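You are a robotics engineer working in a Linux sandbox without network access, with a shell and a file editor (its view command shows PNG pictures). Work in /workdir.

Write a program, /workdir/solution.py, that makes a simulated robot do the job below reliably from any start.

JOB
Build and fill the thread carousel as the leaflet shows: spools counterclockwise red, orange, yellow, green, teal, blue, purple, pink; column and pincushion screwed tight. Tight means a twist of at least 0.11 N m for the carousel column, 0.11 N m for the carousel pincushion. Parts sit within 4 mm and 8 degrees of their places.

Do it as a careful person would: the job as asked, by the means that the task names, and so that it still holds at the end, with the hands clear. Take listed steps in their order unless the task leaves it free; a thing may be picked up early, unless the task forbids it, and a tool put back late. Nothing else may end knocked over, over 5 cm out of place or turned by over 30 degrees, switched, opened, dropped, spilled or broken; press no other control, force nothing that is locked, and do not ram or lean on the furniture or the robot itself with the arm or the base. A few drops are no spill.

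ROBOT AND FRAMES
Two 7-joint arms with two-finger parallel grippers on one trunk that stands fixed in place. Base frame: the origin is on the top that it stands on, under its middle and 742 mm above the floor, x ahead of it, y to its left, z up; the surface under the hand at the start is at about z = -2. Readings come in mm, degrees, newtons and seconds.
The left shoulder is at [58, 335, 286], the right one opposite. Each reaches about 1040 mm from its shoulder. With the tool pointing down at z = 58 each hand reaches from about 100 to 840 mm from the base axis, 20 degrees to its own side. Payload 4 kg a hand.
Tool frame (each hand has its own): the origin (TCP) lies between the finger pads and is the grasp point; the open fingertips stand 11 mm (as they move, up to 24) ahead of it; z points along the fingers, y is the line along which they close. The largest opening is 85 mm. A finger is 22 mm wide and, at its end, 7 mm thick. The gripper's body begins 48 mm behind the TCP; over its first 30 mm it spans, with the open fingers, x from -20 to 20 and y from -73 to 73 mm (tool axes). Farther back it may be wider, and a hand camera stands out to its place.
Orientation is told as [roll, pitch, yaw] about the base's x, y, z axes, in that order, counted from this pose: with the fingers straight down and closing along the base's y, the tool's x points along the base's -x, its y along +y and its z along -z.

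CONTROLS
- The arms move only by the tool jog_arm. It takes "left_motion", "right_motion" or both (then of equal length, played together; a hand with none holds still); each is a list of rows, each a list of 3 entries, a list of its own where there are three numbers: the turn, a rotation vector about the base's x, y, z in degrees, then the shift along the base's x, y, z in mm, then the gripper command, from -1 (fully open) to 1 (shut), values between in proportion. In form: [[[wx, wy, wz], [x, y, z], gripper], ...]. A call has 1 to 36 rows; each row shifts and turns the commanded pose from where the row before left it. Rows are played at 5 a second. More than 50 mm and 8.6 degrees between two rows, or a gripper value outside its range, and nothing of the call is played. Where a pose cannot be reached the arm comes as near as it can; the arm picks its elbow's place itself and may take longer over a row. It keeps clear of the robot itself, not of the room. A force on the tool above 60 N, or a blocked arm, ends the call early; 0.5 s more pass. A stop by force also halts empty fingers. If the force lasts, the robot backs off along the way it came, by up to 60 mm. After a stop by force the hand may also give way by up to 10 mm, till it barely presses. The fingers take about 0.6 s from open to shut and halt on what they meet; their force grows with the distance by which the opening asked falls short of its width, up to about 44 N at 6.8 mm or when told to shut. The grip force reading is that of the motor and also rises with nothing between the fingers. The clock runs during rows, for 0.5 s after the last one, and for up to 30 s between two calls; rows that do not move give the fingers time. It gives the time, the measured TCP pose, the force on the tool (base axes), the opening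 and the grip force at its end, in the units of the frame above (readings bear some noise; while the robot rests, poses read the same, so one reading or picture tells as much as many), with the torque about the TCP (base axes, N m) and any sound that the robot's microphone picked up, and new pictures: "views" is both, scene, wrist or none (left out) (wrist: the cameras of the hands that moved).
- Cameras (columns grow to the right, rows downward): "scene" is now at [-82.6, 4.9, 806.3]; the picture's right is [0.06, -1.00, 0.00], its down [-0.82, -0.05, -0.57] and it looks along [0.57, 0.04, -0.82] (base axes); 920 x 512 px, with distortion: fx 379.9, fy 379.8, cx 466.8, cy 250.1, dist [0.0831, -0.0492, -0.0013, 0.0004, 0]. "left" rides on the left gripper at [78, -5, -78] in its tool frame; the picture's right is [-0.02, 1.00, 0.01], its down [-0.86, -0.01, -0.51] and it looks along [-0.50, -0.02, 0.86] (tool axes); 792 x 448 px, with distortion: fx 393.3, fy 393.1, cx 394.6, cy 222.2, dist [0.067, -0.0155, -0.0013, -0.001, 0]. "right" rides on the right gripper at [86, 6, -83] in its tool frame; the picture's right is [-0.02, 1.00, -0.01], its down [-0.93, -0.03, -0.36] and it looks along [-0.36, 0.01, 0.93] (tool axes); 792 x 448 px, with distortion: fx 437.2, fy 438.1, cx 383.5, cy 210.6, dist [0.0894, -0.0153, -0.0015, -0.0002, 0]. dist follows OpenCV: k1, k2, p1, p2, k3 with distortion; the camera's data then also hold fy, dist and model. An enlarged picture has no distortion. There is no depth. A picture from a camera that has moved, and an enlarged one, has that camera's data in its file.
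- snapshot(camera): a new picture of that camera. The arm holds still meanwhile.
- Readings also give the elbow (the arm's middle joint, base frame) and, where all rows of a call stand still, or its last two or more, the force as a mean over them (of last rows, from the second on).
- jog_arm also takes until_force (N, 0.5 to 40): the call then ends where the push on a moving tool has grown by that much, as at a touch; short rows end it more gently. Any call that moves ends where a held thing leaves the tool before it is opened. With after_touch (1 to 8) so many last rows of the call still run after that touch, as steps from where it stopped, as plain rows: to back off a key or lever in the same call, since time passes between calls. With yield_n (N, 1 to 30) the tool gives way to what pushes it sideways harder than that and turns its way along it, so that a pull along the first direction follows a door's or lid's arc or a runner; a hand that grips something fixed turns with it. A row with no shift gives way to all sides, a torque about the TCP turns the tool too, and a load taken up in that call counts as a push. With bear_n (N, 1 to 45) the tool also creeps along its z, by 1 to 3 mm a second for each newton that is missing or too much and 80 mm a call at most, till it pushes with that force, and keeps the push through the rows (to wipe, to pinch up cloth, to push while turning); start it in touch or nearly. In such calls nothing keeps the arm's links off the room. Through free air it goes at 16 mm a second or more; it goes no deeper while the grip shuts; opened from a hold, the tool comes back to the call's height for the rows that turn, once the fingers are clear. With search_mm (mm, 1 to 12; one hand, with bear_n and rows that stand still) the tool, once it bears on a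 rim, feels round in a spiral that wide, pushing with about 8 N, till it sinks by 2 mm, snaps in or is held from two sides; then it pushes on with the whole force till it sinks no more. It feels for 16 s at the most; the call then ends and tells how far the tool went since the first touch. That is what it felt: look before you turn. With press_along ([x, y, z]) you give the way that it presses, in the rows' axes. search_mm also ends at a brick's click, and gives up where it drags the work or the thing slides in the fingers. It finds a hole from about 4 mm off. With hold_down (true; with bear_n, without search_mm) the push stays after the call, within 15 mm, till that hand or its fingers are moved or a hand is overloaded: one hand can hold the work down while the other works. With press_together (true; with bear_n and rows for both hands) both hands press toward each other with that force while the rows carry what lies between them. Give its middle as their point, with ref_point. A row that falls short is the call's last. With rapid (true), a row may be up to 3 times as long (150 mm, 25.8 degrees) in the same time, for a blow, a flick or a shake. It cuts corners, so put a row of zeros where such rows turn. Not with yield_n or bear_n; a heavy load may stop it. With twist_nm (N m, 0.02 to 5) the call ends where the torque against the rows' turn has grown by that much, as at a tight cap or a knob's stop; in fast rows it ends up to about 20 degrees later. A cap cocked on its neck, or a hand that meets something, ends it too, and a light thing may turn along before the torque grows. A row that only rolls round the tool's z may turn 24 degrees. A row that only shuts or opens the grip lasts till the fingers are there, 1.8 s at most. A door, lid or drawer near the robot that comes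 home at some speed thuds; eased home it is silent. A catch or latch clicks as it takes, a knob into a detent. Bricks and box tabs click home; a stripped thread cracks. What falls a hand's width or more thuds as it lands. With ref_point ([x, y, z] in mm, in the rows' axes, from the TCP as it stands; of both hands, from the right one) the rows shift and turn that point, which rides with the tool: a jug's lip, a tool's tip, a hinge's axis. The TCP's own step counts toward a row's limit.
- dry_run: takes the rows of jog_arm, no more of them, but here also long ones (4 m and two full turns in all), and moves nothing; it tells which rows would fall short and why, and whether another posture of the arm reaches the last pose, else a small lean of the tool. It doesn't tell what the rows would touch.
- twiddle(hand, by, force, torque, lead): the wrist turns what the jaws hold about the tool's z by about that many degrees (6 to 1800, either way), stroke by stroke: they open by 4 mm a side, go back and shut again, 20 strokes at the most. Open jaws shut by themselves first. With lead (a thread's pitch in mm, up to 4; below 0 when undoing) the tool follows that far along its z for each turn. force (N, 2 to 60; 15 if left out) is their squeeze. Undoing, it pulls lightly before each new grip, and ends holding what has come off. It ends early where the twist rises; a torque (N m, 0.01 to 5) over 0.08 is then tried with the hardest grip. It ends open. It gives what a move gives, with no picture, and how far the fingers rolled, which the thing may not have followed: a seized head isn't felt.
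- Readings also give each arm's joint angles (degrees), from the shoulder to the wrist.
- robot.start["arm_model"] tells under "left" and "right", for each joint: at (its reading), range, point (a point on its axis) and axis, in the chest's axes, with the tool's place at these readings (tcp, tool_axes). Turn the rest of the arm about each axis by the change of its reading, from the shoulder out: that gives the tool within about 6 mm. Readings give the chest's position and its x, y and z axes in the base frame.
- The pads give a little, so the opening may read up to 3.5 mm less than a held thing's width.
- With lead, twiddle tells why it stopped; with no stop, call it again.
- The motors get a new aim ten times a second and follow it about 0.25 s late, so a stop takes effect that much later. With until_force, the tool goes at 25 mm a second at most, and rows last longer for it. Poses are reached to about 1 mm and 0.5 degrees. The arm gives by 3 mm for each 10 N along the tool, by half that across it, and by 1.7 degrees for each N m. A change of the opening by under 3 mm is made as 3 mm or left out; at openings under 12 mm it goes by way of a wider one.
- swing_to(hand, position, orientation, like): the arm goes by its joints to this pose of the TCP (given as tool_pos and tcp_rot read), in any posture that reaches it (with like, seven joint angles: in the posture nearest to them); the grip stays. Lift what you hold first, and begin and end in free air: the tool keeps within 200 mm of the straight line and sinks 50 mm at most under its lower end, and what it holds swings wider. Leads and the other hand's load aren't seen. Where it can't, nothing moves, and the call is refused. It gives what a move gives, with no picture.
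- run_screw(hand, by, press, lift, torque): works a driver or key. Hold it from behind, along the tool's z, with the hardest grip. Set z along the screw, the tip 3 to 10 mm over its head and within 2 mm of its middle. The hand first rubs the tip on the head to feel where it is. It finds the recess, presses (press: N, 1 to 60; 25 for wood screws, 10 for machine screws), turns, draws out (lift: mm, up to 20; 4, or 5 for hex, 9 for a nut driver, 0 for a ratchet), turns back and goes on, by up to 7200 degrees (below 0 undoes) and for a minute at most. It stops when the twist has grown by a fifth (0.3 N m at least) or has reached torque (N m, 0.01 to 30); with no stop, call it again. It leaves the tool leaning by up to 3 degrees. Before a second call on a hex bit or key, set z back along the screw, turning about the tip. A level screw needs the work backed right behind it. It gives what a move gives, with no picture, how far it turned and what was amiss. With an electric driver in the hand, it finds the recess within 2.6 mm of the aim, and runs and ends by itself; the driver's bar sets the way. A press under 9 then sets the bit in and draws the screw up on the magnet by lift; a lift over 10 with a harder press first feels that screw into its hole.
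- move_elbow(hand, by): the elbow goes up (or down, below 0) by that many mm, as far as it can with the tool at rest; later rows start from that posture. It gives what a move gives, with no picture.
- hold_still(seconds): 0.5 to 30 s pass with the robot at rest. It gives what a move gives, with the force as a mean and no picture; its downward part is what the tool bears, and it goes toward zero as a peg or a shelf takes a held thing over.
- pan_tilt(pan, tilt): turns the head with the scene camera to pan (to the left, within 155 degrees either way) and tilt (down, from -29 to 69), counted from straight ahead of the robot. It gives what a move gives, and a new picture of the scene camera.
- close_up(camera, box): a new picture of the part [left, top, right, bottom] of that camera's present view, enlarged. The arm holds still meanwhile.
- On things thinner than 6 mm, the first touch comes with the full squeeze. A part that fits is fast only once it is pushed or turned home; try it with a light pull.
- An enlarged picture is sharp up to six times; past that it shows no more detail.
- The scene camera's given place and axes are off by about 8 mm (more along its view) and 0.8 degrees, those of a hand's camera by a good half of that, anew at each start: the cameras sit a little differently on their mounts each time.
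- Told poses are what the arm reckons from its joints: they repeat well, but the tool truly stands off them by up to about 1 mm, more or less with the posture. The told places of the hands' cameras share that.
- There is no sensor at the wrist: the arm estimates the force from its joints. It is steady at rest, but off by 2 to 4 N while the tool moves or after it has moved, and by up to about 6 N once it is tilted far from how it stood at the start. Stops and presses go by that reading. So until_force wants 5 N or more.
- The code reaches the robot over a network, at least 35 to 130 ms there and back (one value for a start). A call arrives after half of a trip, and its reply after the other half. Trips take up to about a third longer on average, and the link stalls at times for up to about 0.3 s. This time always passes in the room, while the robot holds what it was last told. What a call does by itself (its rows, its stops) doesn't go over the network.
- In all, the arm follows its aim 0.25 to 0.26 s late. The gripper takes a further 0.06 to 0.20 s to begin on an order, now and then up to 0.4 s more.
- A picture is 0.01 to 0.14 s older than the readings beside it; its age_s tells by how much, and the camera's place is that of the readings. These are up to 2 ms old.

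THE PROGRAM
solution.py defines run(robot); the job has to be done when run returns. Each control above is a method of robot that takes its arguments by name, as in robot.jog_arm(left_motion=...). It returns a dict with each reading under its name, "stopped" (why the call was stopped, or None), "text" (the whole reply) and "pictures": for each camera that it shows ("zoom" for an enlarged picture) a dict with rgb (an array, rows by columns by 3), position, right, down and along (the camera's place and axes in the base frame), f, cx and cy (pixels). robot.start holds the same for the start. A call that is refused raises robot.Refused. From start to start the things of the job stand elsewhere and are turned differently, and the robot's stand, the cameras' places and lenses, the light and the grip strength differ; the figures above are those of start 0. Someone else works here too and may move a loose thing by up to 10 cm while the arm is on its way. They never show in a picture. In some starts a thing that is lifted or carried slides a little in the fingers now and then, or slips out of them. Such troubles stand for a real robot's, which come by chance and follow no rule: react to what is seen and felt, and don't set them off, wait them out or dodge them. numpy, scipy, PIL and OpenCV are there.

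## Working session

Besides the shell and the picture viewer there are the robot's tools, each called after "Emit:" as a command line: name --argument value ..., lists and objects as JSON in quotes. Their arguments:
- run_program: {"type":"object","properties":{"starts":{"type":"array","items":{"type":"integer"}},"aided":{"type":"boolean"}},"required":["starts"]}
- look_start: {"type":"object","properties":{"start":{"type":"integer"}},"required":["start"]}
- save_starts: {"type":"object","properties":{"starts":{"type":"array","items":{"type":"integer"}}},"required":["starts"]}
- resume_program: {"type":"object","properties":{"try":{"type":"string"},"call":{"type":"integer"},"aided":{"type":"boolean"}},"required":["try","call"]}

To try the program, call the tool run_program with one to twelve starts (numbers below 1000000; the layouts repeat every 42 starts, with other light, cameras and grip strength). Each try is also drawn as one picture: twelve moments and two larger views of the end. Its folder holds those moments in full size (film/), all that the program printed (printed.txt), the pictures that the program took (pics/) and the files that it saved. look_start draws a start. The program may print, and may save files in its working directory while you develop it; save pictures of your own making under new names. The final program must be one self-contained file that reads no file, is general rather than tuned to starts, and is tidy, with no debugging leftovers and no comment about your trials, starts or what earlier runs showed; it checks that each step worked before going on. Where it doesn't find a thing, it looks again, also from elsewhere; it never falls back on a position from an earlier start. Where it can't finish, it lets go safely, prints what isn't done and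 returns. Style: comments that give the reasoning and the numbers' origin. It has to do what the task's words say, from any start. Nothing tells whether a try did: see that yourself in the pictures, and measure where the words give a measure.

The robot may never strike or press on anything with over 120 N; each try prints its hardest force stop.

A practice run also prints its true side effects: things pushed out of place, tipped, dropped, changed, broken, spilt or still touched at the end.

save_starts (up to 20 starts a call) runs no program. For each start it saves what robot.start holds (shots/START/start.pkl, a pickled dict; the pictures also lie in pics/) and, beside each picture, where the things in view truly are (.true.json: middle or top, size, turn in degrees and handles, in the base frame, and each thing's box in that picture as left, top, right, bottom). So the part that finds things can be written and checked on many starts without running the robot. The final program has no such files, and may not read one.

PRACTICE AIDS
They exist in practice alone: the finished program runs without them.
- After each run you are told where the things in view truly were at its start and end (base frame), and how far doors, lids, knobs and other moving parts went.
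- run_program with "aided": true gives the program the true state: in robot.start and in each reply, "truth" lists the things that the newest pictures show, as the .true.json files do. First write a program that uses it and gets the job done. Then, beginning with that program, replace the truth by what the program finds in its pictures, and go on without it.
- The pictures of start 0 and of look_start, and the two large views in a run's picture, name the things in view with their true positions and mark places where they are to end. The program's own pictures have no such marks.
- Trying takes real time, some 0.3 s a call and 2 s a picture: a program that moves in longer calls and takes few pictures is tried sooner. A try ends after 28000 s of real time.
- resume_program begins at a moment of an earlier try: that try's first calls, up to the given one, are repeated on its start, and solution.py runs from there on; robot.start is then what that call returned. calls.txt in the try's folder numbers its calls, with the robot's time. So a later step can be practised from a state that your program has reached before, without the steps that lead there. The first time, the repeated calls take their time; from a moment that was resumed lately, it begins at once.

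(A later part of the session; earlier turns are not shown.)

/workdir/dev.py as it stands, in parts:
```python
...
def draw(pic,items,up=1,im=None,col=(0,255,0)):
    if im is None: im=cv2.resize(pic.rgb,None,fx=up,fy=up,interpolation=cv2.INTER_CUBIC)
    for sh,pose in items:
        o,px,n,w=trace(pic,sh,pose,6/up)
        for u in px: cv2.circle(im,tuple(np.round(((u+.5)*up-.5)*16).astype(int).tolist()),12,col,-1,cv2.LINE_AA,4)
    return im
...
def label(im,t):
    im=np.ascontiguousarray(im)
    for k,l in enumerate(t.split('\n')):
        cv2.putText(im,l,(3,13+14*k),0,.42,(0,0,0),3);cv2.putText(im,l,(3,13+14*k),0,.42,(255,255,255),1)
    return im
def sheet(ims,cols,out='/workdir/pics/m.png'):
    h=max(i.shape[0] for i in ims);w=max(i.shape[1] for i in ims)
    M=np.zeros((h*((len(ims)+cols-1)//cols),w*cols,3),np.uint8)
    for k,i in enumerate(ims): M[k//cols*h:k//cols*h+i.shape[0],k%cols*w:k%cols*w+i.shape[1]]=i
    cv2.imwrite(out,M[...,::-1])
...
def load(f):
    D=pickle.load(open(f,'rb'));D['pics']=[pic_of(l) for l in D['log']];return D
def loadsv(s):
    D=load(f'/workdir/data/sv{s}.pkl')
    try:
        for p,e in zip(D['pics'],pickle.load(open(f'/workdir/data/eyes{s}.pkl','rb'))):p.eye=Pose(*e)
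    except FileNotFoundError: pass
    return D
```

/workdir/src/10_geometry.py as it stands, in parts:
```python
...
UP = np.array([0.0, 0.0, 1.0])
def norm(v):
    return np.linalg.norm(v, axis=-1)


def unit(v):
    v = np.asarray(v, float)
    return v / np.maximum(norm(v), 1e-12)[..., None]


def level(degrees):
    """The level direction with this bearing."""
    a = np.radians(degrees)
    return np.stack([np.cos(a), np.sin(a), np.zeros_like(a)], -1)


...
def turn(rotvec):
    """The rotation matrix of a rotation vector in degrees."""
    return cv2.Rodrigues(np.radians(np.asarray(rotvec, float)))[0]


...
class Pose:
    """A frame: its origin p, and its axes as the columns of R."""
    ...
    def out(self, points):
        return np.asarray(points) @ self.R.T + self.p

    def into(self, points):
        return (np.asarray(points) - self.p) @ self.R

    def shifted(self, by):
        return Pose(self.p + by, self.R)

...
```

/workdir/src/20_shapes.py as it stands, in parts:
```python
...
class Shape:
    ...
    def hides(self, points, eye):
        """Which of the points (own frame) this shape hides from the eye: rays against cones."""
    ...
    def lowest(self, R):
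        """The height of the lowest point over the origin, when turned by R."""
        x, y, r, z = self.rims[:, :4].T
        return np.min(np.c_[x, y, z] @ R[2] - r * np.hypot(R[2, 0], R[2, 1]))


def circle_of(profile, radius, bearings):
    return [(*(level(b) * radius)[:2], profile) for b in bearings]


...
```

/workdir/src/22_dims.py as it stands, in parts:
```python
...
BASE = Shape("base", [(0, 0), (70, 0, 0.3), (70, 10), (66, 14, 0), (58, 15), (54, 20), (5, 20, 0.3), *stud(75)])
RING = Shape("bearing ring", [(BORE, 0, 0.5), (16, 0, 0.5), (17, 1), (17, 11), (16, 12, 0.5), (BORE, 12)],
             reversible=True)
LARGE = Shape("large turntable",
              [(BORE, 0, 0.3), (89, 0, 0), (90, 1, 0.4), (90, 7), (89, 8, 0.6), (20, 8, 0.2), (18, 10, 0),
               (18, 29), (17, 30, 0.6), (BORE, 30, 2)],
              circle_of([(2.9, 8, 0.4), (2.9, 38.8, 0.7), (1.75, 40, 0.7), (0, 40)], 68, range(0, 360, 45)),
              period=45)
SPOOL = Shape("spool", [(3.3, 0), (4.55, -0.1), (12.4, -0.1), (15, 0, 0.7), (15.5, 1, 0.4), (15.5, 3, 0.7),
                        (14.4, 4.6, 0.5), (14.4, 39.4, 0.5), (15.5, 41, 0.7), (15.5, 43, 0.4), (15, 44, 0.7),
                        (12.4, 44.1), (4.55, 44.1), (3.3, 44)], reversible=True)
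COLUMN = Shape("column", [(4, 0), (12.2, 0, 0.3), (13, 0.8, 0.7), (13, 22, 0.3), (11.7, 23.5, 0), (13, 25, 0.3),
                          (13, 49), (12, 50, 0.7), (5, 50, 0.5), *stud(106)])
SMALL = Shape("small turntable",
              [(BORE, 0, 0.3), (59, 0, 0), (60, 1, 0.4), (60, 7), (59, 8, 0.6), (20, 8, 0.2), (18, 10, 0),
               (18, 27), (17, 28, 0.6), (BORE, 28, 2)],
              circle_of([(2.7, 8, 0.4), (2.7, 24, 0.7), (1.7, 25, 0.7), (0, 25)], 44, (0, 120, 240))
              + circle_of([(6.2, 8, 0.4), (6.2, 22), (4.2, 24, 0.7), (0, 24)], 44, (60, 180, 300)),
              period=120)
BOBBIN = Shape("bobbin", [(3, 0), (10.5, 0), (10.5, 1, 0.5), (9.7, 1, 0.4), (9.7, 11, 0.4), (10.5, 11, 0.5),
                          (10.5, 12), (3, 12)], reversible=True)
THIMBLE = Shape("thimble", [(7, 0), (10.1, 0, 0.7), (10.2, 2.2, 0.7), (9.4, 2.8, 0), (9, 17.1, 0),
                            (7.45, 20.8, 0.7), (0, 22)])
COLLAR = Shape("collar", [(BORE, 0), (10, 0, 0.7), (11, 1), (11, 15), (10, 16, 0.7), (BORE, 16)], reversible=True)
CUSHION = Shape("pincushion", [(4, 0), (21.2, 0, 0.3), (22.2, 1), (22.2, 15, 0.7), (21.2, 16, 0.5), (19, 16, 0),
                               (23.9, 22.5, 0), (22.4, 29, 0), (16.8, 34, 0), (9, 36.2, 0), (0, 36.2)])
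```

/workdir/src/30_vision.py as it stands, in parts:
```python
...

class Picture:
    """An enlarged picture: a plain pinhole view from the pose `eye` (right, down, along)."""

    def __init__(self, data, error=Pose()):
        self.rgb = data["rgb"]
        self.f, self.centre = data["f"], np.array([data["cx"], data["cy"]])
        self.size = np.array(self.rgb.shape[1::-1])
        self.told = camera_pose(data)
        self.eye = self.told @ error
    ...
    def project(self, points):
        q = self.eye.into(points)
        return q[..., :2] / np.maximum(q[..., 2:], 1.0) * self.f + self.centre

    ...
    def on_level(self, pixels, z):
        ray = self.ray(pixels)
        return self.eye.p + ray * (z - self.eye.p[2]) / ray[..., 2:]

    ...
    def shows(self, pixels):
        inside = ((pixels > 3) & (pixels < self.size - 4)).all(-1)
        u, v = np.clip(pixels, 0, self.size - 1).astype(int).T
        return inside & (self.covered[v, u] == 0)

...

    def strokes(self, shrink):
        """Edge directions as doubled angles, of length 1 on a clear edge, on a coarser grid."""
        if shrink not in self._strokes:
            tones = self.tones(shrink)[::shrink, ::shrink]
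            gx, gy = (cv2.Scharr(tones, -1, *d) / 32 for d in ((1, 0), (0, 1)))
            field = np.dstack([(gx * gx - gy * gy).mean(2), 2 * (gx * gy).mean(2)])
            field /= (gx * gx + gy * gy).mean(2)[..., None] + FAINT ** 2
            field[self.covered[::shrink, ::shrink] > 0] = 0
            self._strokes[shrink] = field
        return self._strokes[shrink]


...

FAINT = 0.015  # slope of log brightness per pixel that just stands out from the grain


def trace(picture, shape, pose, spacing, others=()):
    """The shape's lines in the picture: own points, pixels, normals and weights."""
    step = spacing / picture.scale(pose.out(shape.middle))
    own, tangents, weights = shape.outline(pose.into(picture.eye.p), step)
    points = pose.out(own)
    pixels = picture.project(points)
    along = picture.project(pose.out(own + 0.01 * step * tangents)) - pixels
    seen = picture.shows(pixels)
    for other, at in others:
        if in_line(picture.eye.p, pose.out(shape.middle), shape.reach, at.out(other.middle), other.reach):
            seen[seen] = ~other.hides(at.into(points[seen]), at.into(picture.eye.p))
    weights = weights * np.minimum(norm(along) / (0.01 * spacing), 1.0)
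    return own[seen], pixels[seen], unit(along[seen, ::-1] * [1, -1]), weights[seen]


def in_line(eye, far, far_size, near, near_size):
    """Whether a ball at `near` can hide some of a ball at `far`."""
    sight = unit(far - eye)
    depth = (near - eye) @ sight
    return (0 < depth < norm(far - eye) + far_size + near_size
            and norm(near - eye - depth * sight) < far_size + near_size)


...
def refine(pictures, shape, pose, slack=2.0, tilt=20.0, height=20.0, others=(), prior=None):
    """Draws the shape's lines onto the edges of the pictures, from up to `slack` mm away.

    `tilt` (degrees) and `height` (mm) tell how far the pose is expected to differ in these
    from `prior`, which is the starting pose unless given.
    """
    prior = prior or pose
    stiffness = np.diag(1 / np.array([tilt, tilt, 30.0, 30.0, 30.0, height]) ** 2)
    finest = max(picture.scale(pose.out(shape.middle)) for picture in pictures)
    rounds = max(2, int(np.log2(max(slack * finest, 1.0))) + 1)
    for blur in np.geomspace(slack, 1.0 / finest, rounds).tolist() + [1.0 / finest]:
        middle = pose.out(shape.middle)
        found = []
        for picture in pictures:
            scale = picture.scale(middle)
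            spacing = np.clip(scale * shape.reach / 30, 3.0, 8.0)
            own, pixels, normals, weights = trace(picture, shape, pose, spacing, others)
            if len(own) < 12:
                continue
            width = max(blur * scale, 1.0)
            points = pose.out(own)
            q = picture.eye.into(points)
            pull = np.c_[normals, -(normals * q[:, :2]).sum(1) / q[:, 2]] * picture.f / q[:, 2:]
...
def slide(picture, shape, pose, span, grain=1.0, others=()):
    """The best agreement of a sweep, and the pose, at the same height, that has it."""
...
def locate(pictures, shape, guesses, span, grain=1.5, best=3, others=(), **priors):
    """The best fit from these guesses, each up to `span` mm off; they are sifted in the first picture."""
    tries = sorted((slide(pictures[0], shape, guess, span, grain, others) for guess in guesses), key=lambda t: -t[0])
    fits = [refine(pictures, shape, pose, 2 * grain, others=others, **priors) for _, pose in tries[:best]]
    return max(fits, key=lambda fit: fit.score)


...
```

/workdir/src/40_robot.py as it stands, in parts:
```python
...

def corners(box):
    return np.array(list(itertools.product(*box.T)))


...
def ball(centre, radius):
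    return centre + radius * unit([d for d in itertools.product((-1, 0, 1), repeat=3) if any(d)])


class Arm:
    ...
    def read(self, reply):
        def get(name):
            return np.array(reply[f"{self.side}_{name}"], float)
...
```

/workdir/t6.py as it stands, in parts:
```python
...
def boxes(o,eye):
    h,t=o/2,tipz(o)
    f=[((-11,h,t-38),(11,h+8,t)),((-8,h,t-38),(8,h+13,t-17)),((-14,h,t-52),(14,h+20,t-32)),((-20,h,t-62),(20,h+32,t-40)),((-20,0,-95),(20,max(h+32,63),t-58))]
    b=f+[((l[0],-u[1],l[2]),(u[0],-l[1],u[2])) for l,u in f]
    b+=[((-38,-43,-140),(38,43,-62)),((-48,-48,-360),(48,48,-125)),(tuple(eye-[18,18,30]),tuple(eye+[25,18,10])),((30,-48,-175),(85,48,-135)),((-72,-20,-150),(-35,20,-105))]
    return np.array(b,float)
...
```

```bash
cd /workdir && cat > t9.py <<'E'
exec(open('dev.py').read())
import json
ims=[]
for s in range(20):
    d=pickle.load(open(f'shots/{s}/start.pkl','rb'))['pictures']['scene'];T=json.load(open(f'shots/{s}/pics/000_scene.true.json'))['things']
    K=np.array([[d['f'],0,d['cx']],[0,d['f'],d['cy']],[0,0,1]]);d['rgb']=cv2.undistort(d['rgb'],K,np.array(d['dist']));p=Picture(d)
    z=T[0]['foot_top_z'][0]
    X,Y=np.meshgrid(np.arange(800,50,-2.5),np.arange(620,-620,-2.5),indexing='ij')
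    im=cv2.remap(p.rgb,p.project(np.dstack([X,Y,X*0+z])).astype(np.float32),None,cv2.INTER_LINEAR)
    ims.append(label(im,str(s)))
sheet(ims,4)
E
python3 t9.py
```

```text
(no output)
```

View /workdir/pics/m.png

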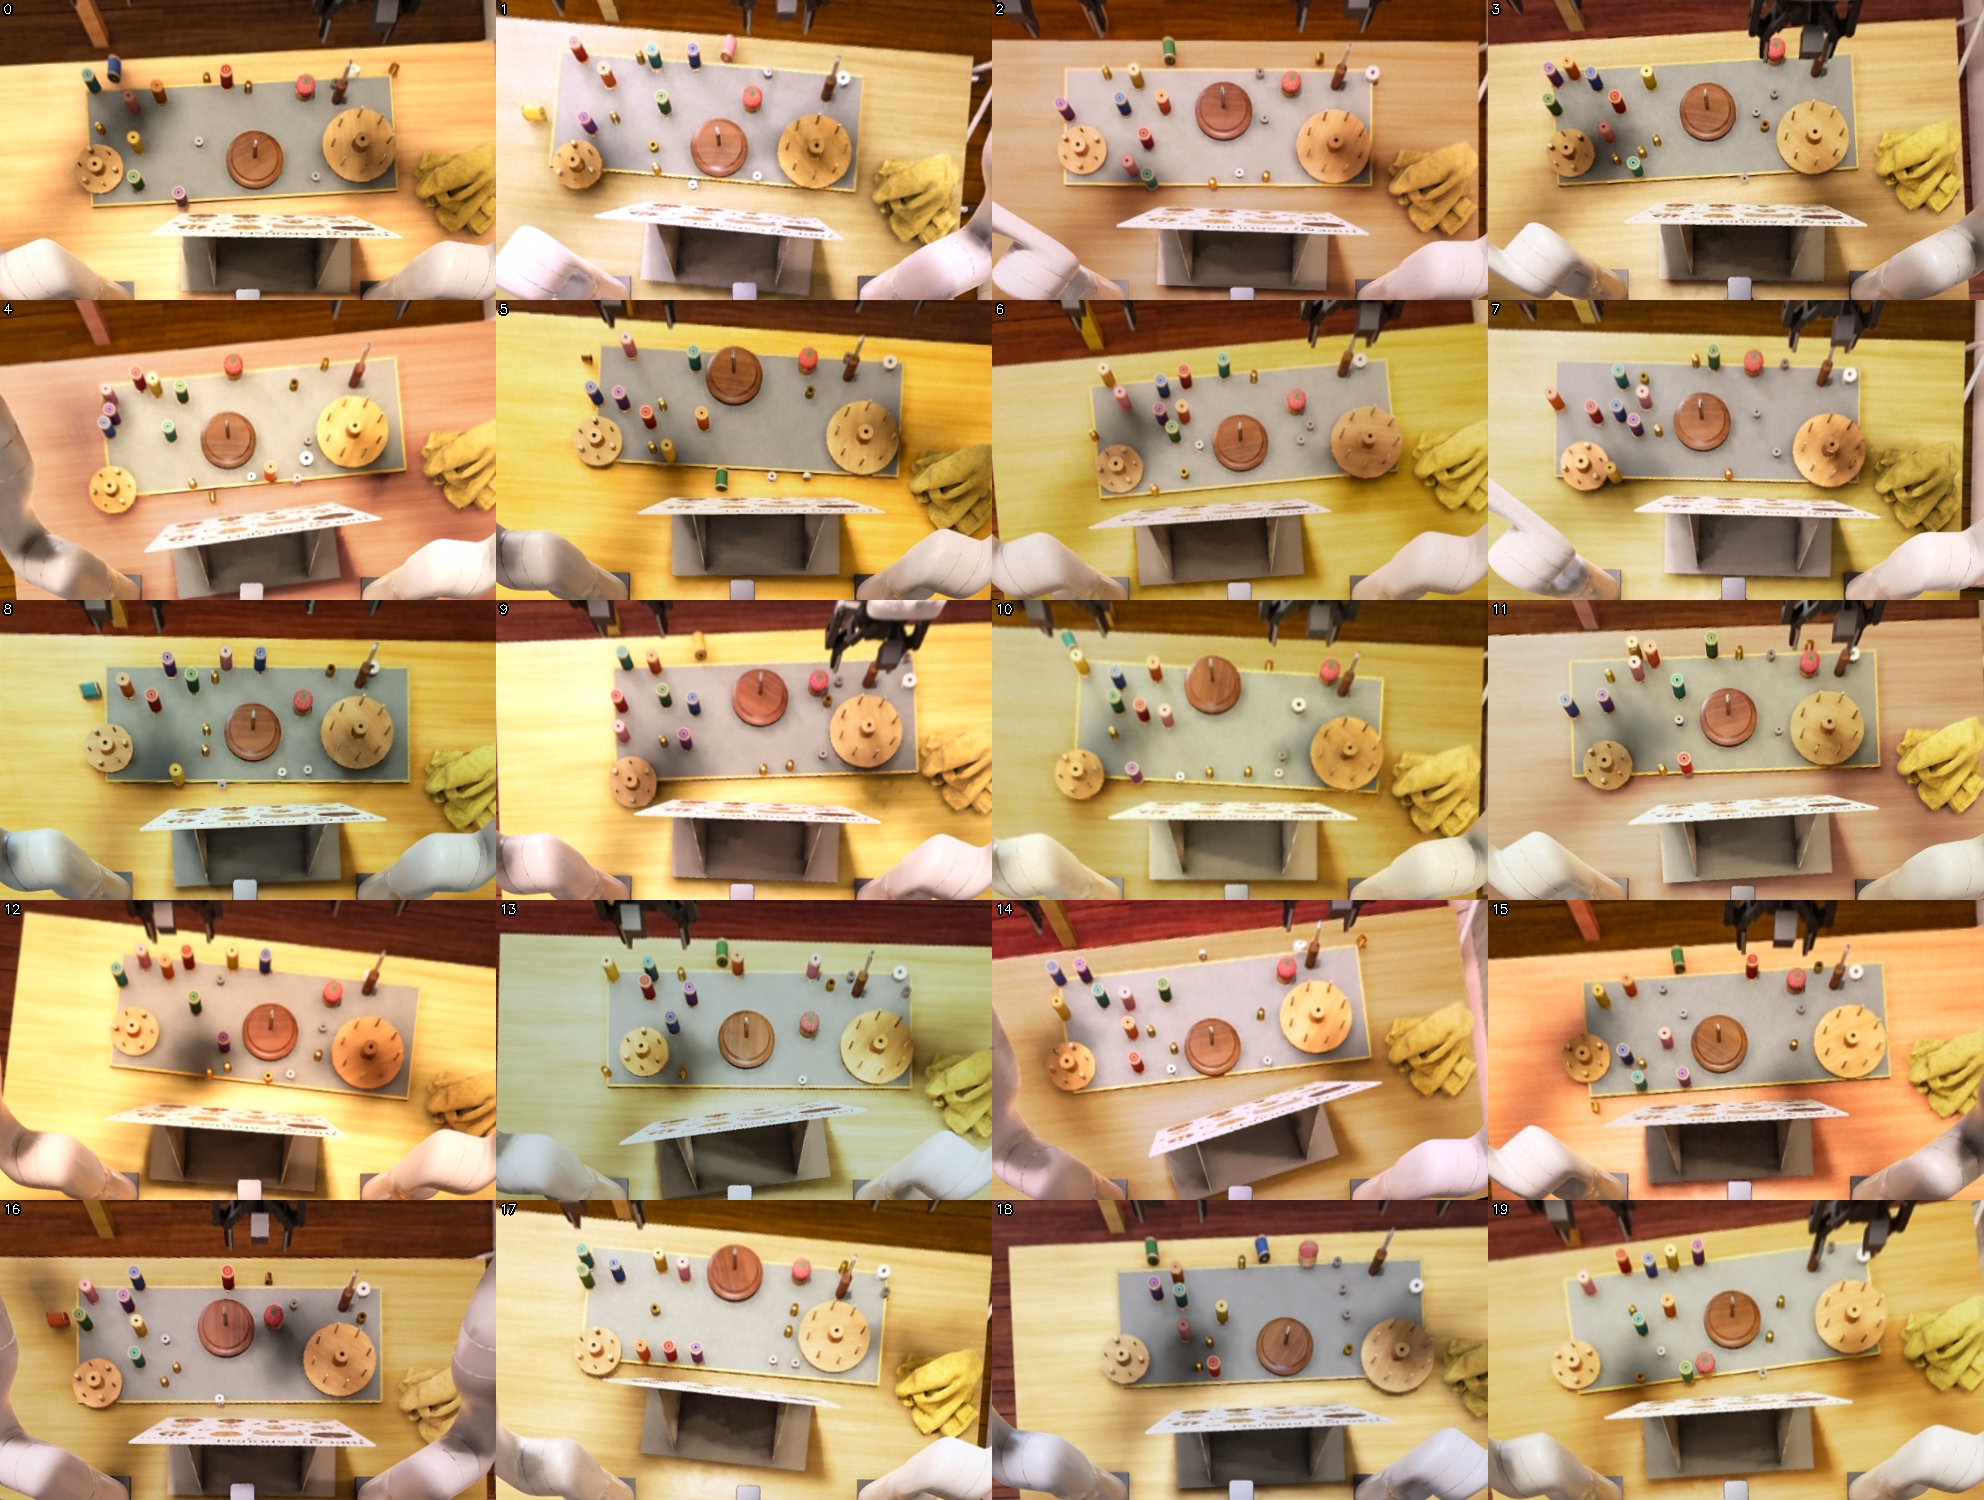

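```bash
cd /workdir && python3 - <<'E'
s=open('src/20_shapes.py').read()
s=s.replace('''def circle_of(''','''class Wire:
    """A thing known by its straight edges, given as chains of corners."""

    period = 360

    def __init__(self, name, *chains):
        self.name = name
        self.edges = np.array([pair for chain in chains for pair in zip(chain, chain[1:])], float)
        self.middle = self.edges.mean((0, 1))
        self.reach = norm(self.edges - self.middle).max()

    def outline(self, eye, step):
        lines = [np.linspace(a, b, int(norm(b - a) / step) + 2) for a, b in self.edges]
        tangents = np.concatenate([unit(np.gradient(line, axis=0)) for line in lines])
        return np.concatenate(lines), tangents, np.ones(len(tangents))


def circle_of(''')
open('src/20_shapes.py','w').write(s)
E
cat >> src/22_dims.py <<'E'

# The mat is found by its grey field, which has a border of 4 mm. It lies on the table.
MAT_HALF, MAT_THICKNESS = np.array([142.0, 378.0]), 10.0
MAT = Wire("mat", [(138, 374, 0), (-138, 374, 0), (-138, -374, 0), (138, -374, 0), (138, 374, 0)])
# The leaflet leans back by 30 degrees on its easel; the origin is under its lower edge.
EASEL_HALF, EASEL_HEIGHT = 212.0, 285.0
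EASEL = Wire("easel", [(0, 212, 4), (-160, 212, 280), (-160, -212, 280), (0, -212, 4), (0, 212, 4)],
             [(-80, 212, 3), (-192, 212, 3), (-192, -212, 3), (-80, -212, 3)])
E
cat > t9.py <<'E'
exec(open('dev.py').read())
ims=[]
for s in(0,5):
    D=loadsv(s);P=D['pics'];w=P[0];z=D['base'][2];t=time.time()
    m=locate([w],MAT,[Pose([x,y,z],turn(UP*a)) for x in (450,510,570) for y in range(-120,181,60) for a in np.arange(-12,12.1,1)],32,3,tilt=.01,height=.01)
    e=locate([w],EASEL,[Pose([x,y,z-10],turn(UP*a)) for x in range(210,381,20) for y in range(-120,121,30) for a in np.arange(-24,24.1,2)],16,3,tilt=.01,height=.01)
    print(m.score,m.pose.p,e.score,e.pose.p,time.time()-t)
    for p in [w]+[p for p in P if p.tag=='leaflet'][1:]:ims.append(draw(p,[(MAT,m.pose),(EASEL,e.pose)],col=(255,0,255)))
sheet(ims,2)
E
python3 t9.py
```

```text
0.6050152158167323 [460.82  11.81   8.45] 0.4967884924707256 [281.9  -45.77  -1.55] 4.569907188415527
0.5641918665621438 [518.26 -14.46   1.3 ] 0.5981873799460449 [307.   -29.88  -8.7 ] 4.522886276245117
```

View /workdir/pics/m.png

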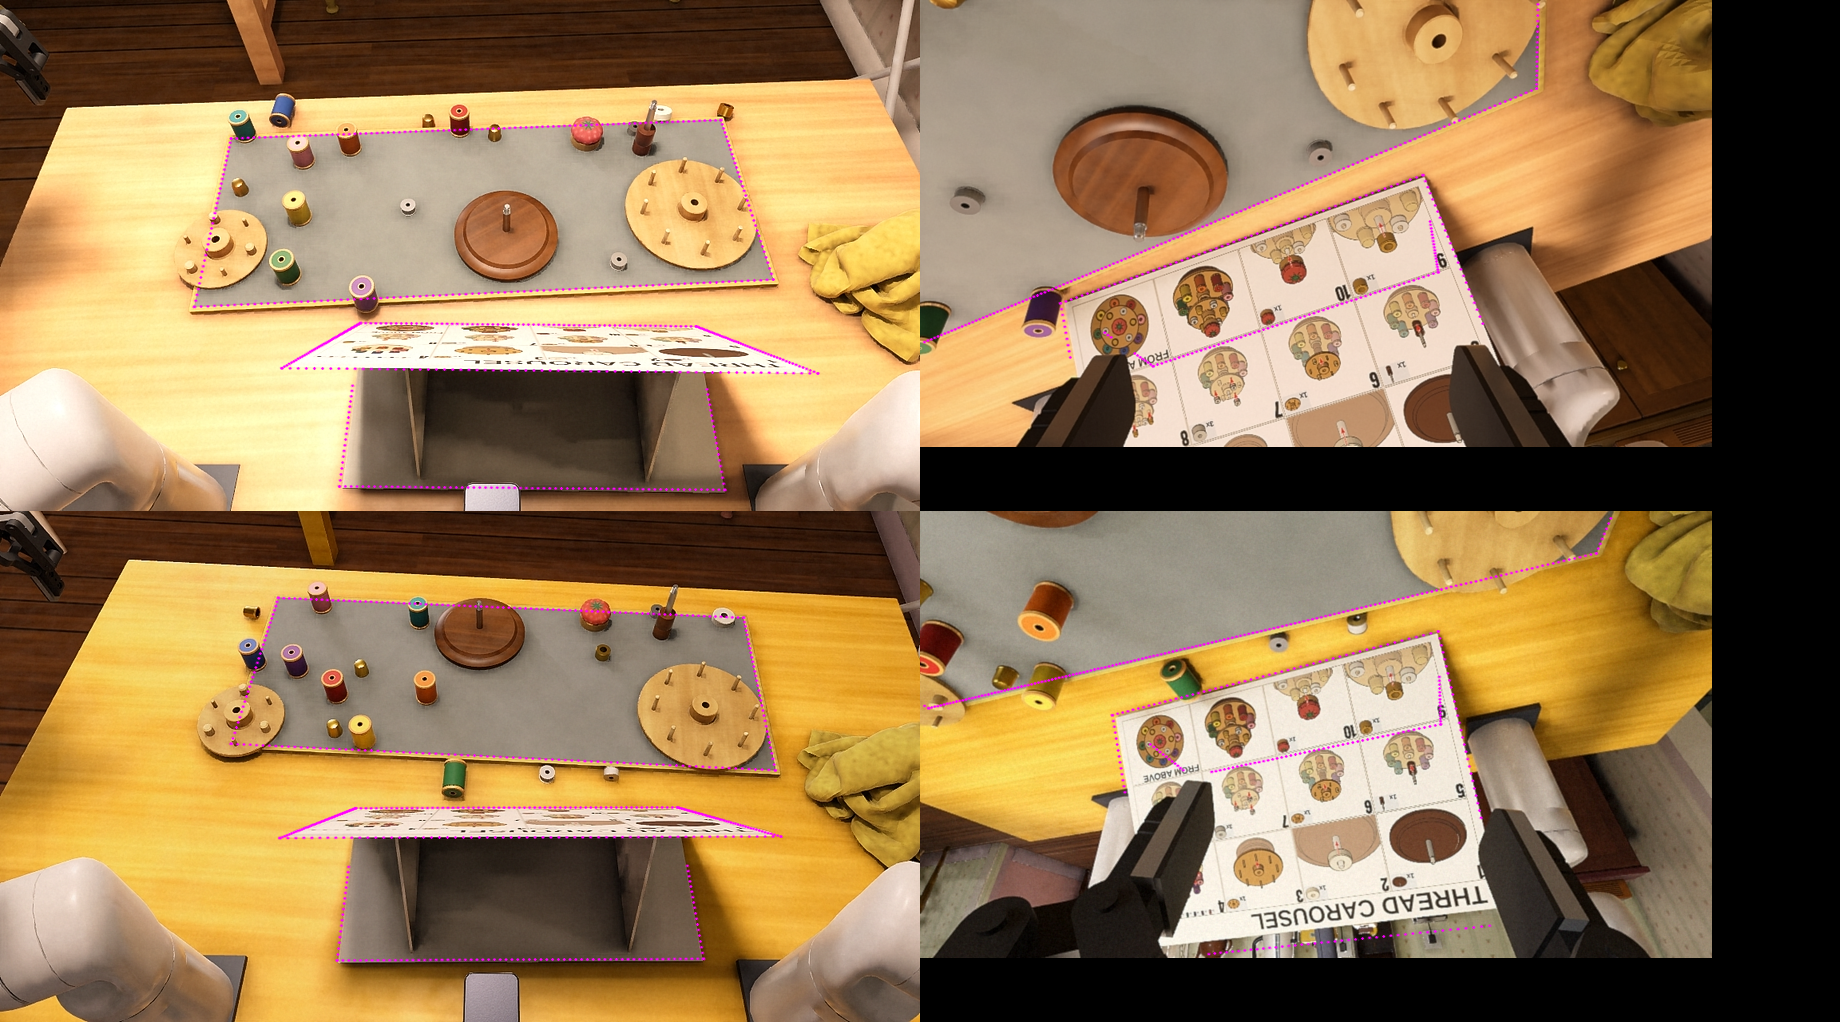

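```bash
cd /workdir && python3 - <<'E'
s=open('src/22_dims.py').read()
s=s[:s.index('# The mat is found')]+'''# The mat lies on the table; its grey field has a border of 4 mm.
MAT_HALF, MAT_THICKNESS = np.array([142.0, 378.0]), 10.0
MAT = Wire("mat", *([(*(MAT_HALF - border) * sign, 0) for sign in ((1, 1), (-1, 1), (-1, -1), (1, -1), (1, 1))]
                    for border in (0, 4)))
# The leaflet leans back by 30 degrees on its easel; the origin is under its lower edge.
EASEL_HALF, EASEL_HEIGHT = 212.0, 266.0
EASEL = Wire("easel", [(0, 212, 4), (-152, 212, 266), (-152, -212, 266), (0, -212, 4), (0, 212, 4)],
             [(-80, 212, 3), (-192, 212, 3), (-192, -212, 3), (-80, -212, 3)])
'''
open('src/22_dims.py','w').write(s)
s=open('src/20_shapes.py').read()
s=s.replace('''        self.reach = norm(self.edges - self.middle).max()
''','''        self.reach = norm(self.edges - self.middle).max()
        self.skin = self.outline(None, 3.0)[0]
''')
open('src/20_shapes.py','w').write(s)
E
cat > src/50_bench.py <<'E'

# ---------------------------------------------------------------- the bench

class Part:
    def __init__(self, shape, pose, colour=None):
        self.shape, self.pose, self.colour = shape, pose, colour

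    def __str__(self):
        return f"{self.colour} {self.shape.name}" if self.colour else self.shape.name

    @property
    def middle(self):
        return self.pose.out(self.shape.middle)

    @property
    def skin(self):
        return self.pose.out(self.shape.skin)

    def distance(self, points):
        """How far the points are from the cylinder round this part; below 0 inside it."""
        own = self.pose.into(points) - self.shape.middle
        return outside(np.stack([norm(own[..., :2]) - self.shape.radius,
                                 np.abs(own[..., 2]) - self.shape.height / 2], -1))


def outside(excess):
    """The signed distance from a box, given by how much each coordinate lies beyond it."""
    return norm(np.maximum(excess, 0)) + np.minimum(excess.max(-1), 0)


class Bench:
    """What is known of the work place. `built` is the carousel so far, base first.
    `loose` is None until the other parts have been looked for."""

    def __init__(self, mat, easel, base):
        self.mat, self.easel, self.built, self.loose = mat, easel, [base], None

    @property
    def parts(self):
        return self.built + (self.loose or [])

    def besides(self, *parts):
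        return [part for part in self.parts if part not in parts]

    def off_mat(self, points):
        return outside(np.abs(self.mat.pose.into(points)[..., :2]) - MAT_HALF)

    def floor(self, points):
        """The height of the mat or the table under the points."""
        return self.mat.pose.p[2] - MAT_THICKNESS * (self.off_mat(points) > 0)

    def off_easel(self, points):
        x, y, z = np.moveaxis(self.easel.pose.into(points), -1, 0)
        return outside(np.stack([0.866 * x + 0.5 * z - 3, np.abs(y) - EASEL_HALF, z - EASEL_HEIGHT], -1))

    def headroom(self, points):
        """The least distance of the points from mat, table and easel, and from parts not yet seen."""
        unseen = COLUMN.height if self.loose is None else 0.0
        return min((points[:, 2] - self.floor(points)).min() - unseen, self.off_easel(points).min() - 3)

    def clearance(self, tool, boxes, parts, enough=30.0):
        """The least distance of the hand from the furniture and these parts, up to `enough`."""
        least = min(enough, self.headroom(tool.out(corners(boxes))))
        centres, halves = boxes.mean(1), np.ptp(boxes, axis=1) / 2
        for part in [*parts, self.mat, self.easel]:
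            near = outside(np.abs(tool.into(part.middle) - centres) - halves) < part.shape.reach + least
            if least > 0 and near.any():
                points = tool.into(part.skin)
                low, high = boxes[near, 0].min(0) - least, boxes[near, 1].max(0) + least
                points = points[((points > low) & (points < high)).all(1)]
                least = outside(np.abs(points[:, None] - centres[near]) - halves[near]).min(initial=least)
        return least

    def gap(self, part, parts, enough=30.0):
        """The least distance of one part from these others, up to `enough`."""
        near = [other for other in parts if part.distance(other.middle) < other.shape.reach + enough]
        return min([enough] + [part.distance(other.skin).min() for other in near])

    def cells(self):
        """The mat and the table round it in six overlapping boxes, each by its corners."""
        return [self.mat.pose.out(corners(np.array([[x - 135, y - 195, -10], [x + 135, y + 195, 20]])))
                for y in (310, 0, -310) for x in (-95, 105)]

E
python3 - <<'E'
s=open('/workdir/src/40_robot.py').read()
s=s.replace('''def corners(box):
    return np.array(list(itertools.product(*box.T)))
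''','''def corners(boxes):
    choice = np.array(list(itertools.product((0, 1), repeat=3)))
    return np.reshape(boxes, (-1, 2, 3))[:, choice, [0, 1, 2]].reshape(-1, 3)
''')
open('/workdir/src/40_robot.py','w').write(s)
s=open('/workdir/src/30_vision.py').read()
s=s.replace('''    for other, at in others:
        if in_line(picture.eye.p, pose.out(shape.middle), shape.reach, at.out(other.middle), other.reach):
            seen[seen] = ~other.hides(at.into(points[seen]), at.into(picture.eye.p))
''','''    for other in others:
        seen[seen] = ~other.shape.hides(other.pose.into(points[seen]), other.pose.into(picture.eye.p))
''')
s=s.replace('''def in_line(eye, far, far_size, near, near_size):
    """Whether a ball at `near` can hide some of a ball at `far`."""
    sight = unit(far - eye)
    depth = (near - eye) @ sight
    return (0 < depth < norm(far - eye) + far_size + near_size
            and norm(near - eye - depth * sight) < far_size + near_size)
''','''def in_line(picture, shape, pose, others):
    """Those of the others that may hide some of the shape."""
    eye, middle = picture.eye.p, pose.out(shape.middle)
    sight = middle + unit(eye - middle) * np.arange(0, min(norm(eye - middle), 300), 5.0)[:, None]
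    return [other for other in others if other.distance(sight).min() < shape.reach]
''')
s=s.replace('''    rounds = max(2,''','''    hiding = [in_line(picture, shape, pose, others) for picture in pictures]
    rounds = max(2,''')
s=s.replace('''        for picture in pictures:
            scale = picture.scale(middle)''','''        for picture, others in zip(pictures, hiding):
            scale = picture.scale(middle)''')
s=s.replace('''    tries = sorted((slide(pictures[0], shape, guess, span, grain, others) for guess in guesses), key=lambda t: -t[0])
''','''    hiding = in_line(pictures[0], shape, guesses[0], others)
    tries = sorted((slide(pictures[0], shape, guess, span, grain, hiding) for guess in guesses), key=lambda t: -t[0])
''')
open('/workdir/src/30_vision.py','w').write(s)
E
cat > src/55_find.py <<'E'

# ---------------------------------------------------------------- finding the parts

def busy_spots(picture, bench, known):
    """Places on the bench where edges run in many directions and no known part accounts for them."""
    shrink, z = 2, bench.mat.pose.p[2] + 8
    field = picture.strokes(shrink).copy()
    pixels = np.dstack(np.meshgrid(*map(np.arange, field.shape[1::-1]))) * shrink
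    places = picture.on_level(pixels, z)
    scale = picture.scale(picture.on_level(picture.size / 2, z)) / shrink
    for part in [*known, bench.easel]:
        if picture.eye.into(part.skin)[:, 2].min() > 20:
            hull = cv2.convexHull((picture.project(part.skin) / shrink).round().astype(np.int32))
            cv2.fillConvexPoly(field, hull, (0, 0))
            cv2.polylines(field, [hull], True, (0, 0), int(5 * scale) + 1)
    field[bench.off_mat(places) > 130] = 0
    # Along a straight edge the strokes agree; round a small part they cancel.
    busy = cv2.GaussianBlur(norm(field), (0, 0), 7 * scale) - norm(cv2.GaussianBlur(field, (0, 0), 7 * scale))
    spots = []
    while busy.max() > 0.07:
        _, strength, _, (u, v) = cv2.minMaxLoc(busy)
        spots.append((strength, picture, pixels[v, u]))
        cv2.circle(busy, (u, v), int(20 * scale), 0, -1)
    return spots


def stances(shape):
    """The ways other than upright in which a part comes to rest: on its side, or leaning on the mat's edge."""
    count = int(np.clip(shape.reach / 2, 8, 24))
    lying = [turn(level(b) * 90) for b in np.arange(0, 180 if shape.reversible else 360, 180 / count)]
    tilts = {SPOOL: (), COLUMN: (), RING: (15, 30), CUSHION: (20,)}.get(shape, (25, 50))
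    return lying + [turn(level(b) * tilt) for tilt in tilts for b in range(0, 360, 30)]


def evidence(fit):
    """Long lines on edges speak for a part; chance alone puts about a quarter of them there."""
    return (fit.score - 0.25) * np.sqrt(fit.length)


def identify(picture, pixel, pictures, shapes, bench, known, upright):
    """The likeliest of the shapes at this place in the picture, judged in all pictures."""
    spot = picture.on_level(pixel, bench.mat.pose.p[2] + 8)
    floors = set(bench.floor(ball(spot, 35)))
    tries = []
    for shape in shapes:
        hiding = in_line(picture, shape, Pose(spot - shape.middle), known)
        slid = []
        for R in [np.eye(3)] + ([] if upright else stances(shape)):
            middle = picture.on_level(pixel, max(floors) - shape.lowest(R) + R[2] @ shape.middle)
            slid.append((*slide(picture, shape, Pose(middle - R @ shape.middle, R), 6 + shape.reach, 1.5, hiding), shape))
        tries += sorted(slid, key=lambda t: -t[0])[:3]
    fits = []
    for agreement, pose, shape in sorted(tries, key=lambda t: -t[0])[:9]:
        middle = pose.out(shape.middle)
        for floor in floors if agreement > 0.3 else ():
            rest = picture.on_level(picture.project(middle), middle[2] + floor - max(floors))
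            showing = [other for other in pictures if other.shows(other.project(ball(rest, 10))).any()]
            if showing:
                fits.append(refine(showing, shape, pose.shifted(rest - middle), 4.0, 15.0, 4.0, known))
    return max(fits, key=evidence, default=None)


def find_parts(pictures, wanted, bench, known):
    """Finds as many of the wanted shapes as show: first those that plainly stand upright, then the rest."""
    wanted, found = list(wanted), []
    for upright, needed in ((True, 0.55), (False, 0.45), (False, 0.35)):
        tried = []
        while wanted:
            spots = [spot for picture in pictures for spot in busy_spots(picture, bench, known + found)]
            fits = []
            for _, picture, pixel in sorted(spots, key=lambda spot: -spot[0]):
                near = [fit for fit in fits if fit.score > needed and norm(picture.project(fit.pose.out(fit.shape.middle)) - pixel) < fit.shape.radius * picture.scale(fit.pose.p)]
                if not near:
                    fit = identify(picture, pixel, pictures, set(wanted), bench, known + found, upright)
                    fits += [fit] if fit else []
            for fit in sorted(fits, key=evidence, reverse=True):
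                part = Part(fit.shape, fit.pose)
                part.fit=fit
                ok = fit.shape in wanted and fit.score > needed and bench.gap(part, known + found) > -2
                if ok:
                    wanted.remove(fit.shape)
                    found.append(part)
            print(upright,needed,len(spots),len(fits),len(found),[(f.shape.name,round(f.score,2)) for f in fits if f.score>.28 and bench.gap(Part(f.shape,f.pose), known + found) > -2])
            break
    return found

E
cat > t9.py <<'E'
exec(open('dev.py').read())
def bench_of(D):
    P=D['pics'];w=P[0];z=D['base'][2];sc=[p for p in P if p.tag=='scene'];pics=sc+[p for p in P if p.tag=='hand']
    m=locate([w],MAT,[Pose([x,y,z],turn(UP*a)) for x in (450,510,570) for y in range(-120,181,60) for a in np.arange(-12,12.1,1)],32,3,tilt=.01,height=.01)
    e=locate([w],EASEL,[Pose([x,y,z-10],turn(UP*a)) for x in range(210,381,30) for y in range(-120,121,40) for a in np.arange(-24,24.1,2)],22,3,tilt=.01,height=.01)
    b=Bench(Part(MAT,m.pose),Part(EASEL,e.pose),Part(BASE,Pose(D['base'])));big=[]
    for sh in(LARGE,SMALL):
        f=locate([w],sh,[Pose([x,y,z]) for x in range(350,700,100) for y in range(-400,501,100)],60,best=1,tilt=3,height=2)
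        f=locate([w]+pics,sh,[Pose(f.pose.p,turn(UP*y)) for y in range(0,sh.period,3)],10,tilt=10,height=3);big.append(Part(sh,f.pose))
    return b,big,pics
ALL=[RING,COLUMN,COLLAR,CUSHION]+[SPOOL]*8+[BOBBIN,THIMBLE]*3
if __name__=='__main__':
  for s in map(int,sys.argv[1:]):
    b,big,pics=bench_of(loadsv(s));t=time.time()
    F=find_parts(pics,ALL,b,b.built+big);print(s,time.time()-t)
    for p in F:print(p,p.middle.round(1),'%.0f %.2f %.0f'%(p.pose.tilt,p.fit.score,p.fit.length),'%.1f'%(p.pose.p[2]+p.shape.lowest(p.pose.R)-b.mat.pose.p[2]))
E
python3 t9.py 0 5
```

```text
Still running in the background as job /tmp/bash_jobs.1000/f2861ed1f908 (pid 1730).
```

```bash
cd /workdir && kill -- -$(cat /tmp/bash_jobs.1000/f2861ed1f908/pid); cat /tmp/bash_jobs.1000/f2861ed1f908/std*; timeout -s INT 40 python3 -u t9.py 0 2>&1 | tail
```

```text
  File "/workdir/t9.py", line 15, in <module>
    F=find_parts(pics,ALL,b,b.built+big);print(s,time.time()-t)
  File "/workdir/src/55_find.py", line 74, in find_parts
    fit = identify(picture, pixel, pictures, set(wanted), bench, known + found, upright)
  File "/workdir/src/55_find.py", line 59, in identify
    fits.append(refine(showing, shape, pose.shifted(rest - middle), 4.0, 15.0, 4.0, known))
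                ~~~~~~^^^^^^^^^^^^^^^^^^^^^^^^^^^^^^^^^^^^^^^^^^^^^^^^^^^^^^^^^^^^^^^^^^^^
  File "/workdir/src/30_vision.py", line 139, in refine
    width = max(blur * scale, 1.0)
KeyboardInterrupt
```

```bash
cd /workdir && cat > t10.py <<'E'
exec(open('t9.py').read().split("if __name__")[0])
b,big,pics=bench_of(loadsv(0));ims=[]
for p in pics:
    t=time.time();S=busy_spots(p,b,b.built+big);print(len(S),time.time()-t)
    im=p.rgb.copy()
    for s,_,u in S: cv2.circle(im,tuple(u.tolist()),4,(255,0,255),-1);cv2.putText(im,'%d'%(s*100),tuple((u+5).tolist()),0,.7,(0,0,255),2)
    ims.append(cv2.resize(im,(660,370),interpolation=cv2.INTER_AREA))
sheet(ims,3)
E
timeout 100 python3 t10.py
```

```text
91 0.03134346008300781
94 0.0319674015045166
47 0.029454469680786133
104 0.030641794204711914
94 0.03358745574951172
106 0.03382682800292969
90 0.02171468734741211
146 0.02474498748779297
120 0.02438068389892578
118 0.026375293731689453
87 0.02688288688659668
184 0.02727985382080078
```

View /workdir/pics/m.png

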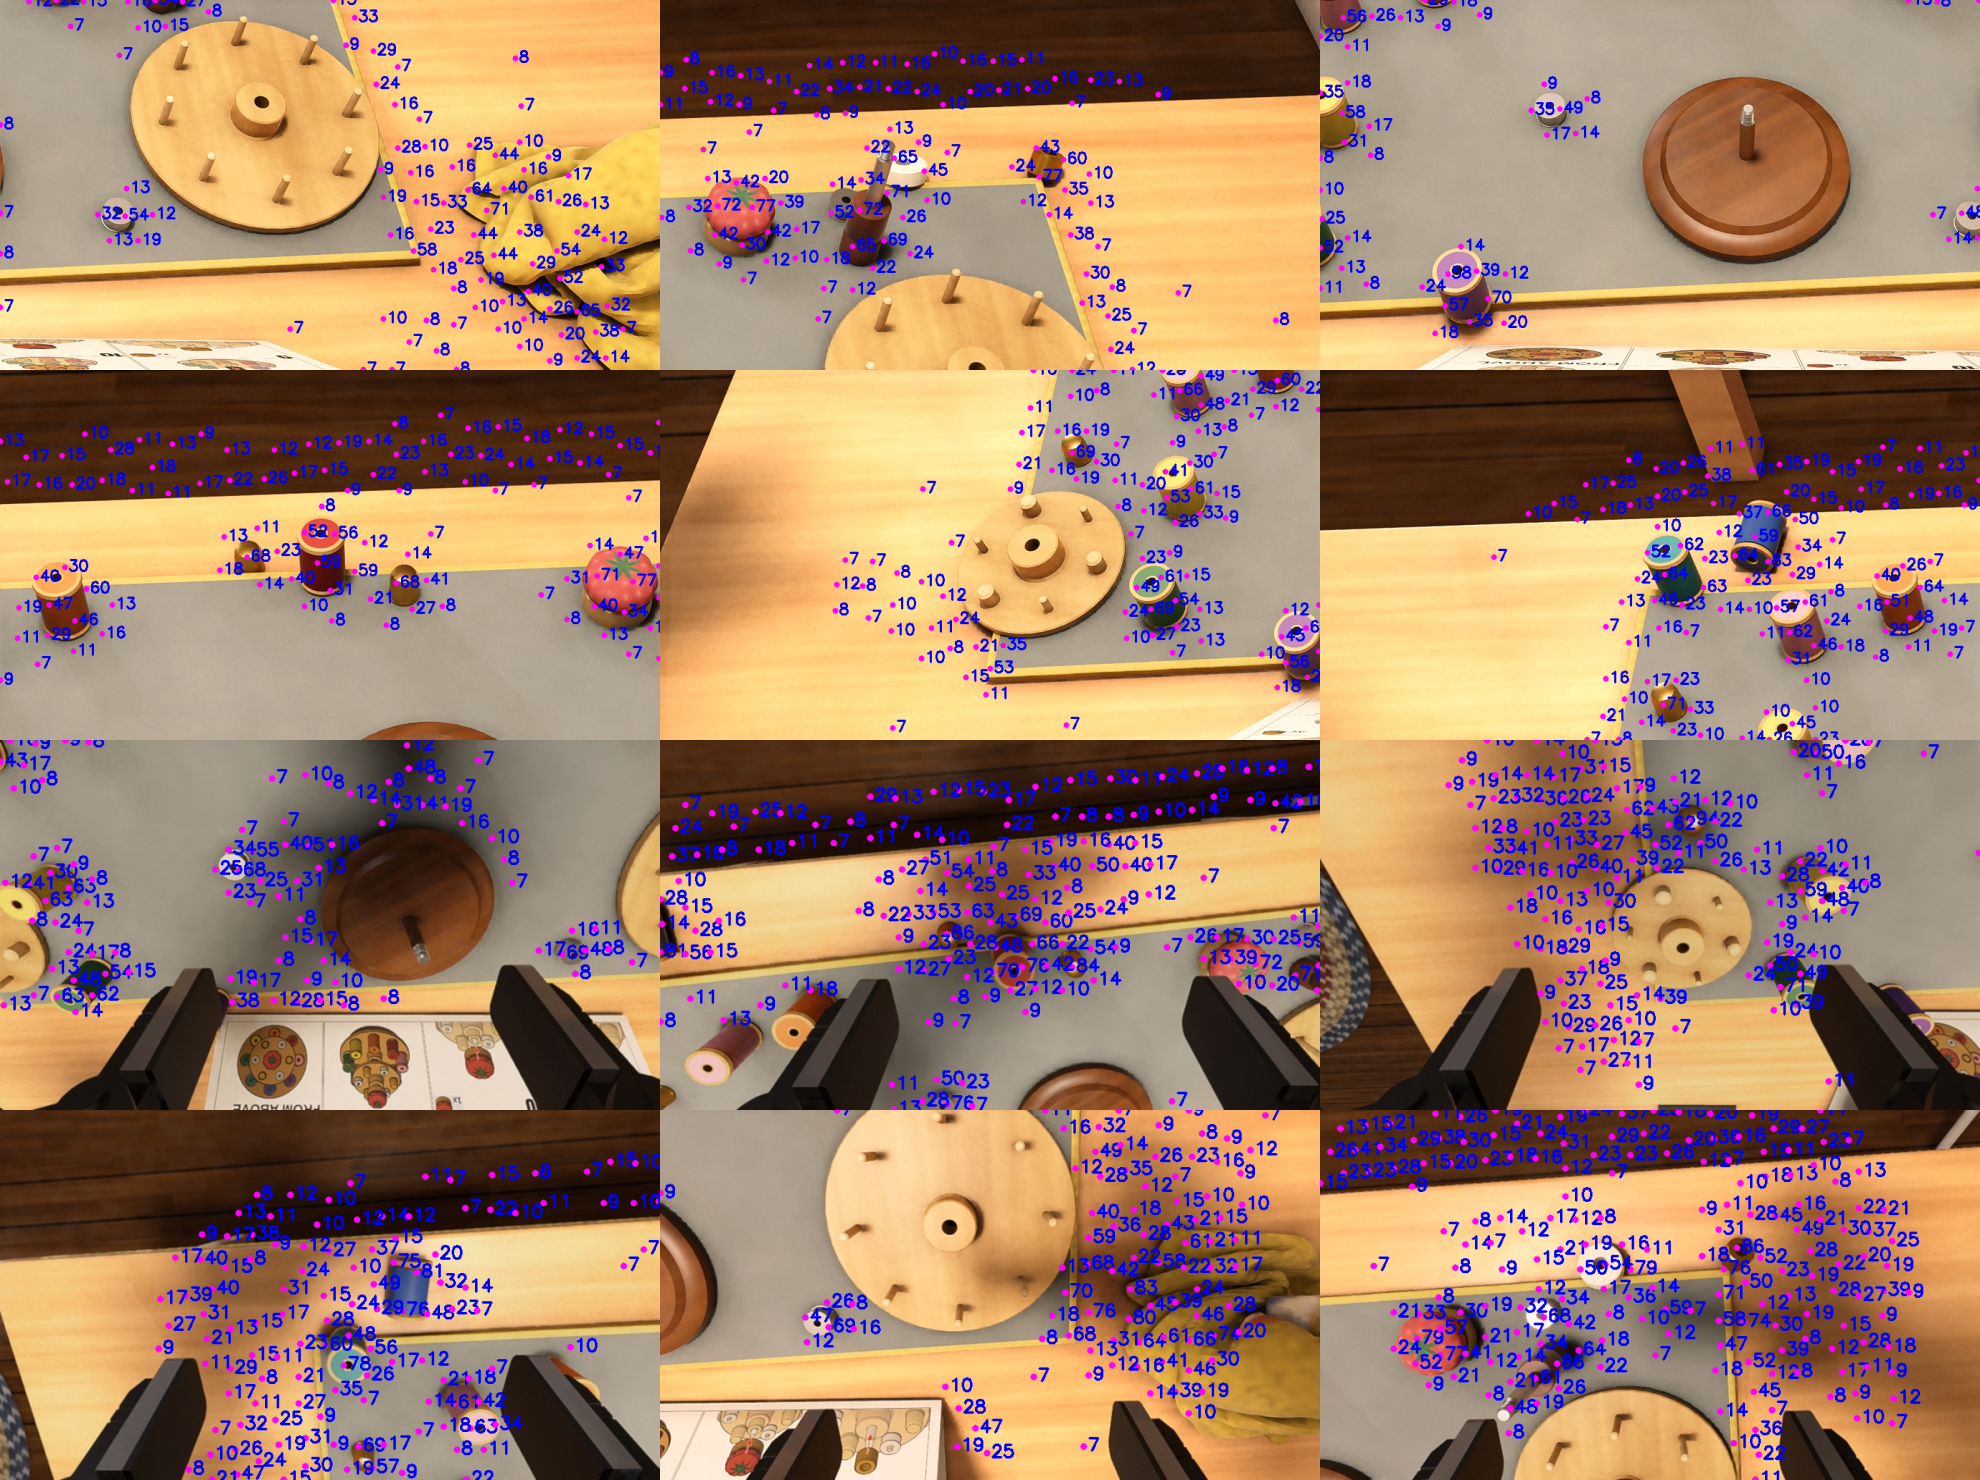

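```bash
cd /workdir && python3 - <<'E'
s=open('src/30_vision.py').read()
s=s.replace('''    def strokes(self, shrink):
        """Edge directions as doubled angles, of length 1 on a clear edge, on a coarser grid."""
        if shrink not in self._strokes:''','''    def strokes(self, shrink, faint=FAINT):
        """Edge directions as doubled angles, of length 1 on a clear edge, on a coarser grid."""
        if (shrink, faint) not in self._strokes:''')
s=s.replace('''[..., None] + FAINT ** 2
''','''[..., None] + shrink * faint ** 2
''').replace('self._strokes[shrink]','self._strokes[shrink, faint]')
s=s.replace('''FAINT = 0.015  # slope of log brightness per pixel that just stands out from the grain


''','').replace('''class Picture:''','''FAINT = 0.015  # slope of log brightness per pixel that just stands out from the grain


class Picture:''')
open('src/30_vision.py','w').write(s)
s=open('src/55_find.py').read()
s=s.replace("picture.strokes(shrink).copy()","picture.strokes(shrink, 4 * FAINT).copy()")
a=s.index("    busy = cv2");b=s.index("def stances")
s=s[:a]+'''    busy = cv2.GaussianBlur(norm(field), (0, 0), 8 * scale) - norm(cv2.GaussianBlur(field, (0, 0), 8 * scale))
    peaks = (busy > 0.08) & (busy == cv2.dilate(busy, np.ones((int(20 * scale) | 1,) * 2)))
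    return [(strength, picture, pixel) for strength, pixel in zip(busy[peaks], pixels[peaks])]


'''+s[b:]
open('src/55_find.py','w').write(s)
E
timeout 100 python3 t10.py
```

```text
10 0.029688119888305664
7 0.029959440231323242
9 0.030167341232299805
6 0.03043675422668457
12 0.03491353988647461
13 0.03492021560668945
9 0.022698402404785156
12 0.025301694869995117
8 0.023580074310302734
7 0.024833202362060547
10 0.026651382446289062
8 0.025470733642578125
```

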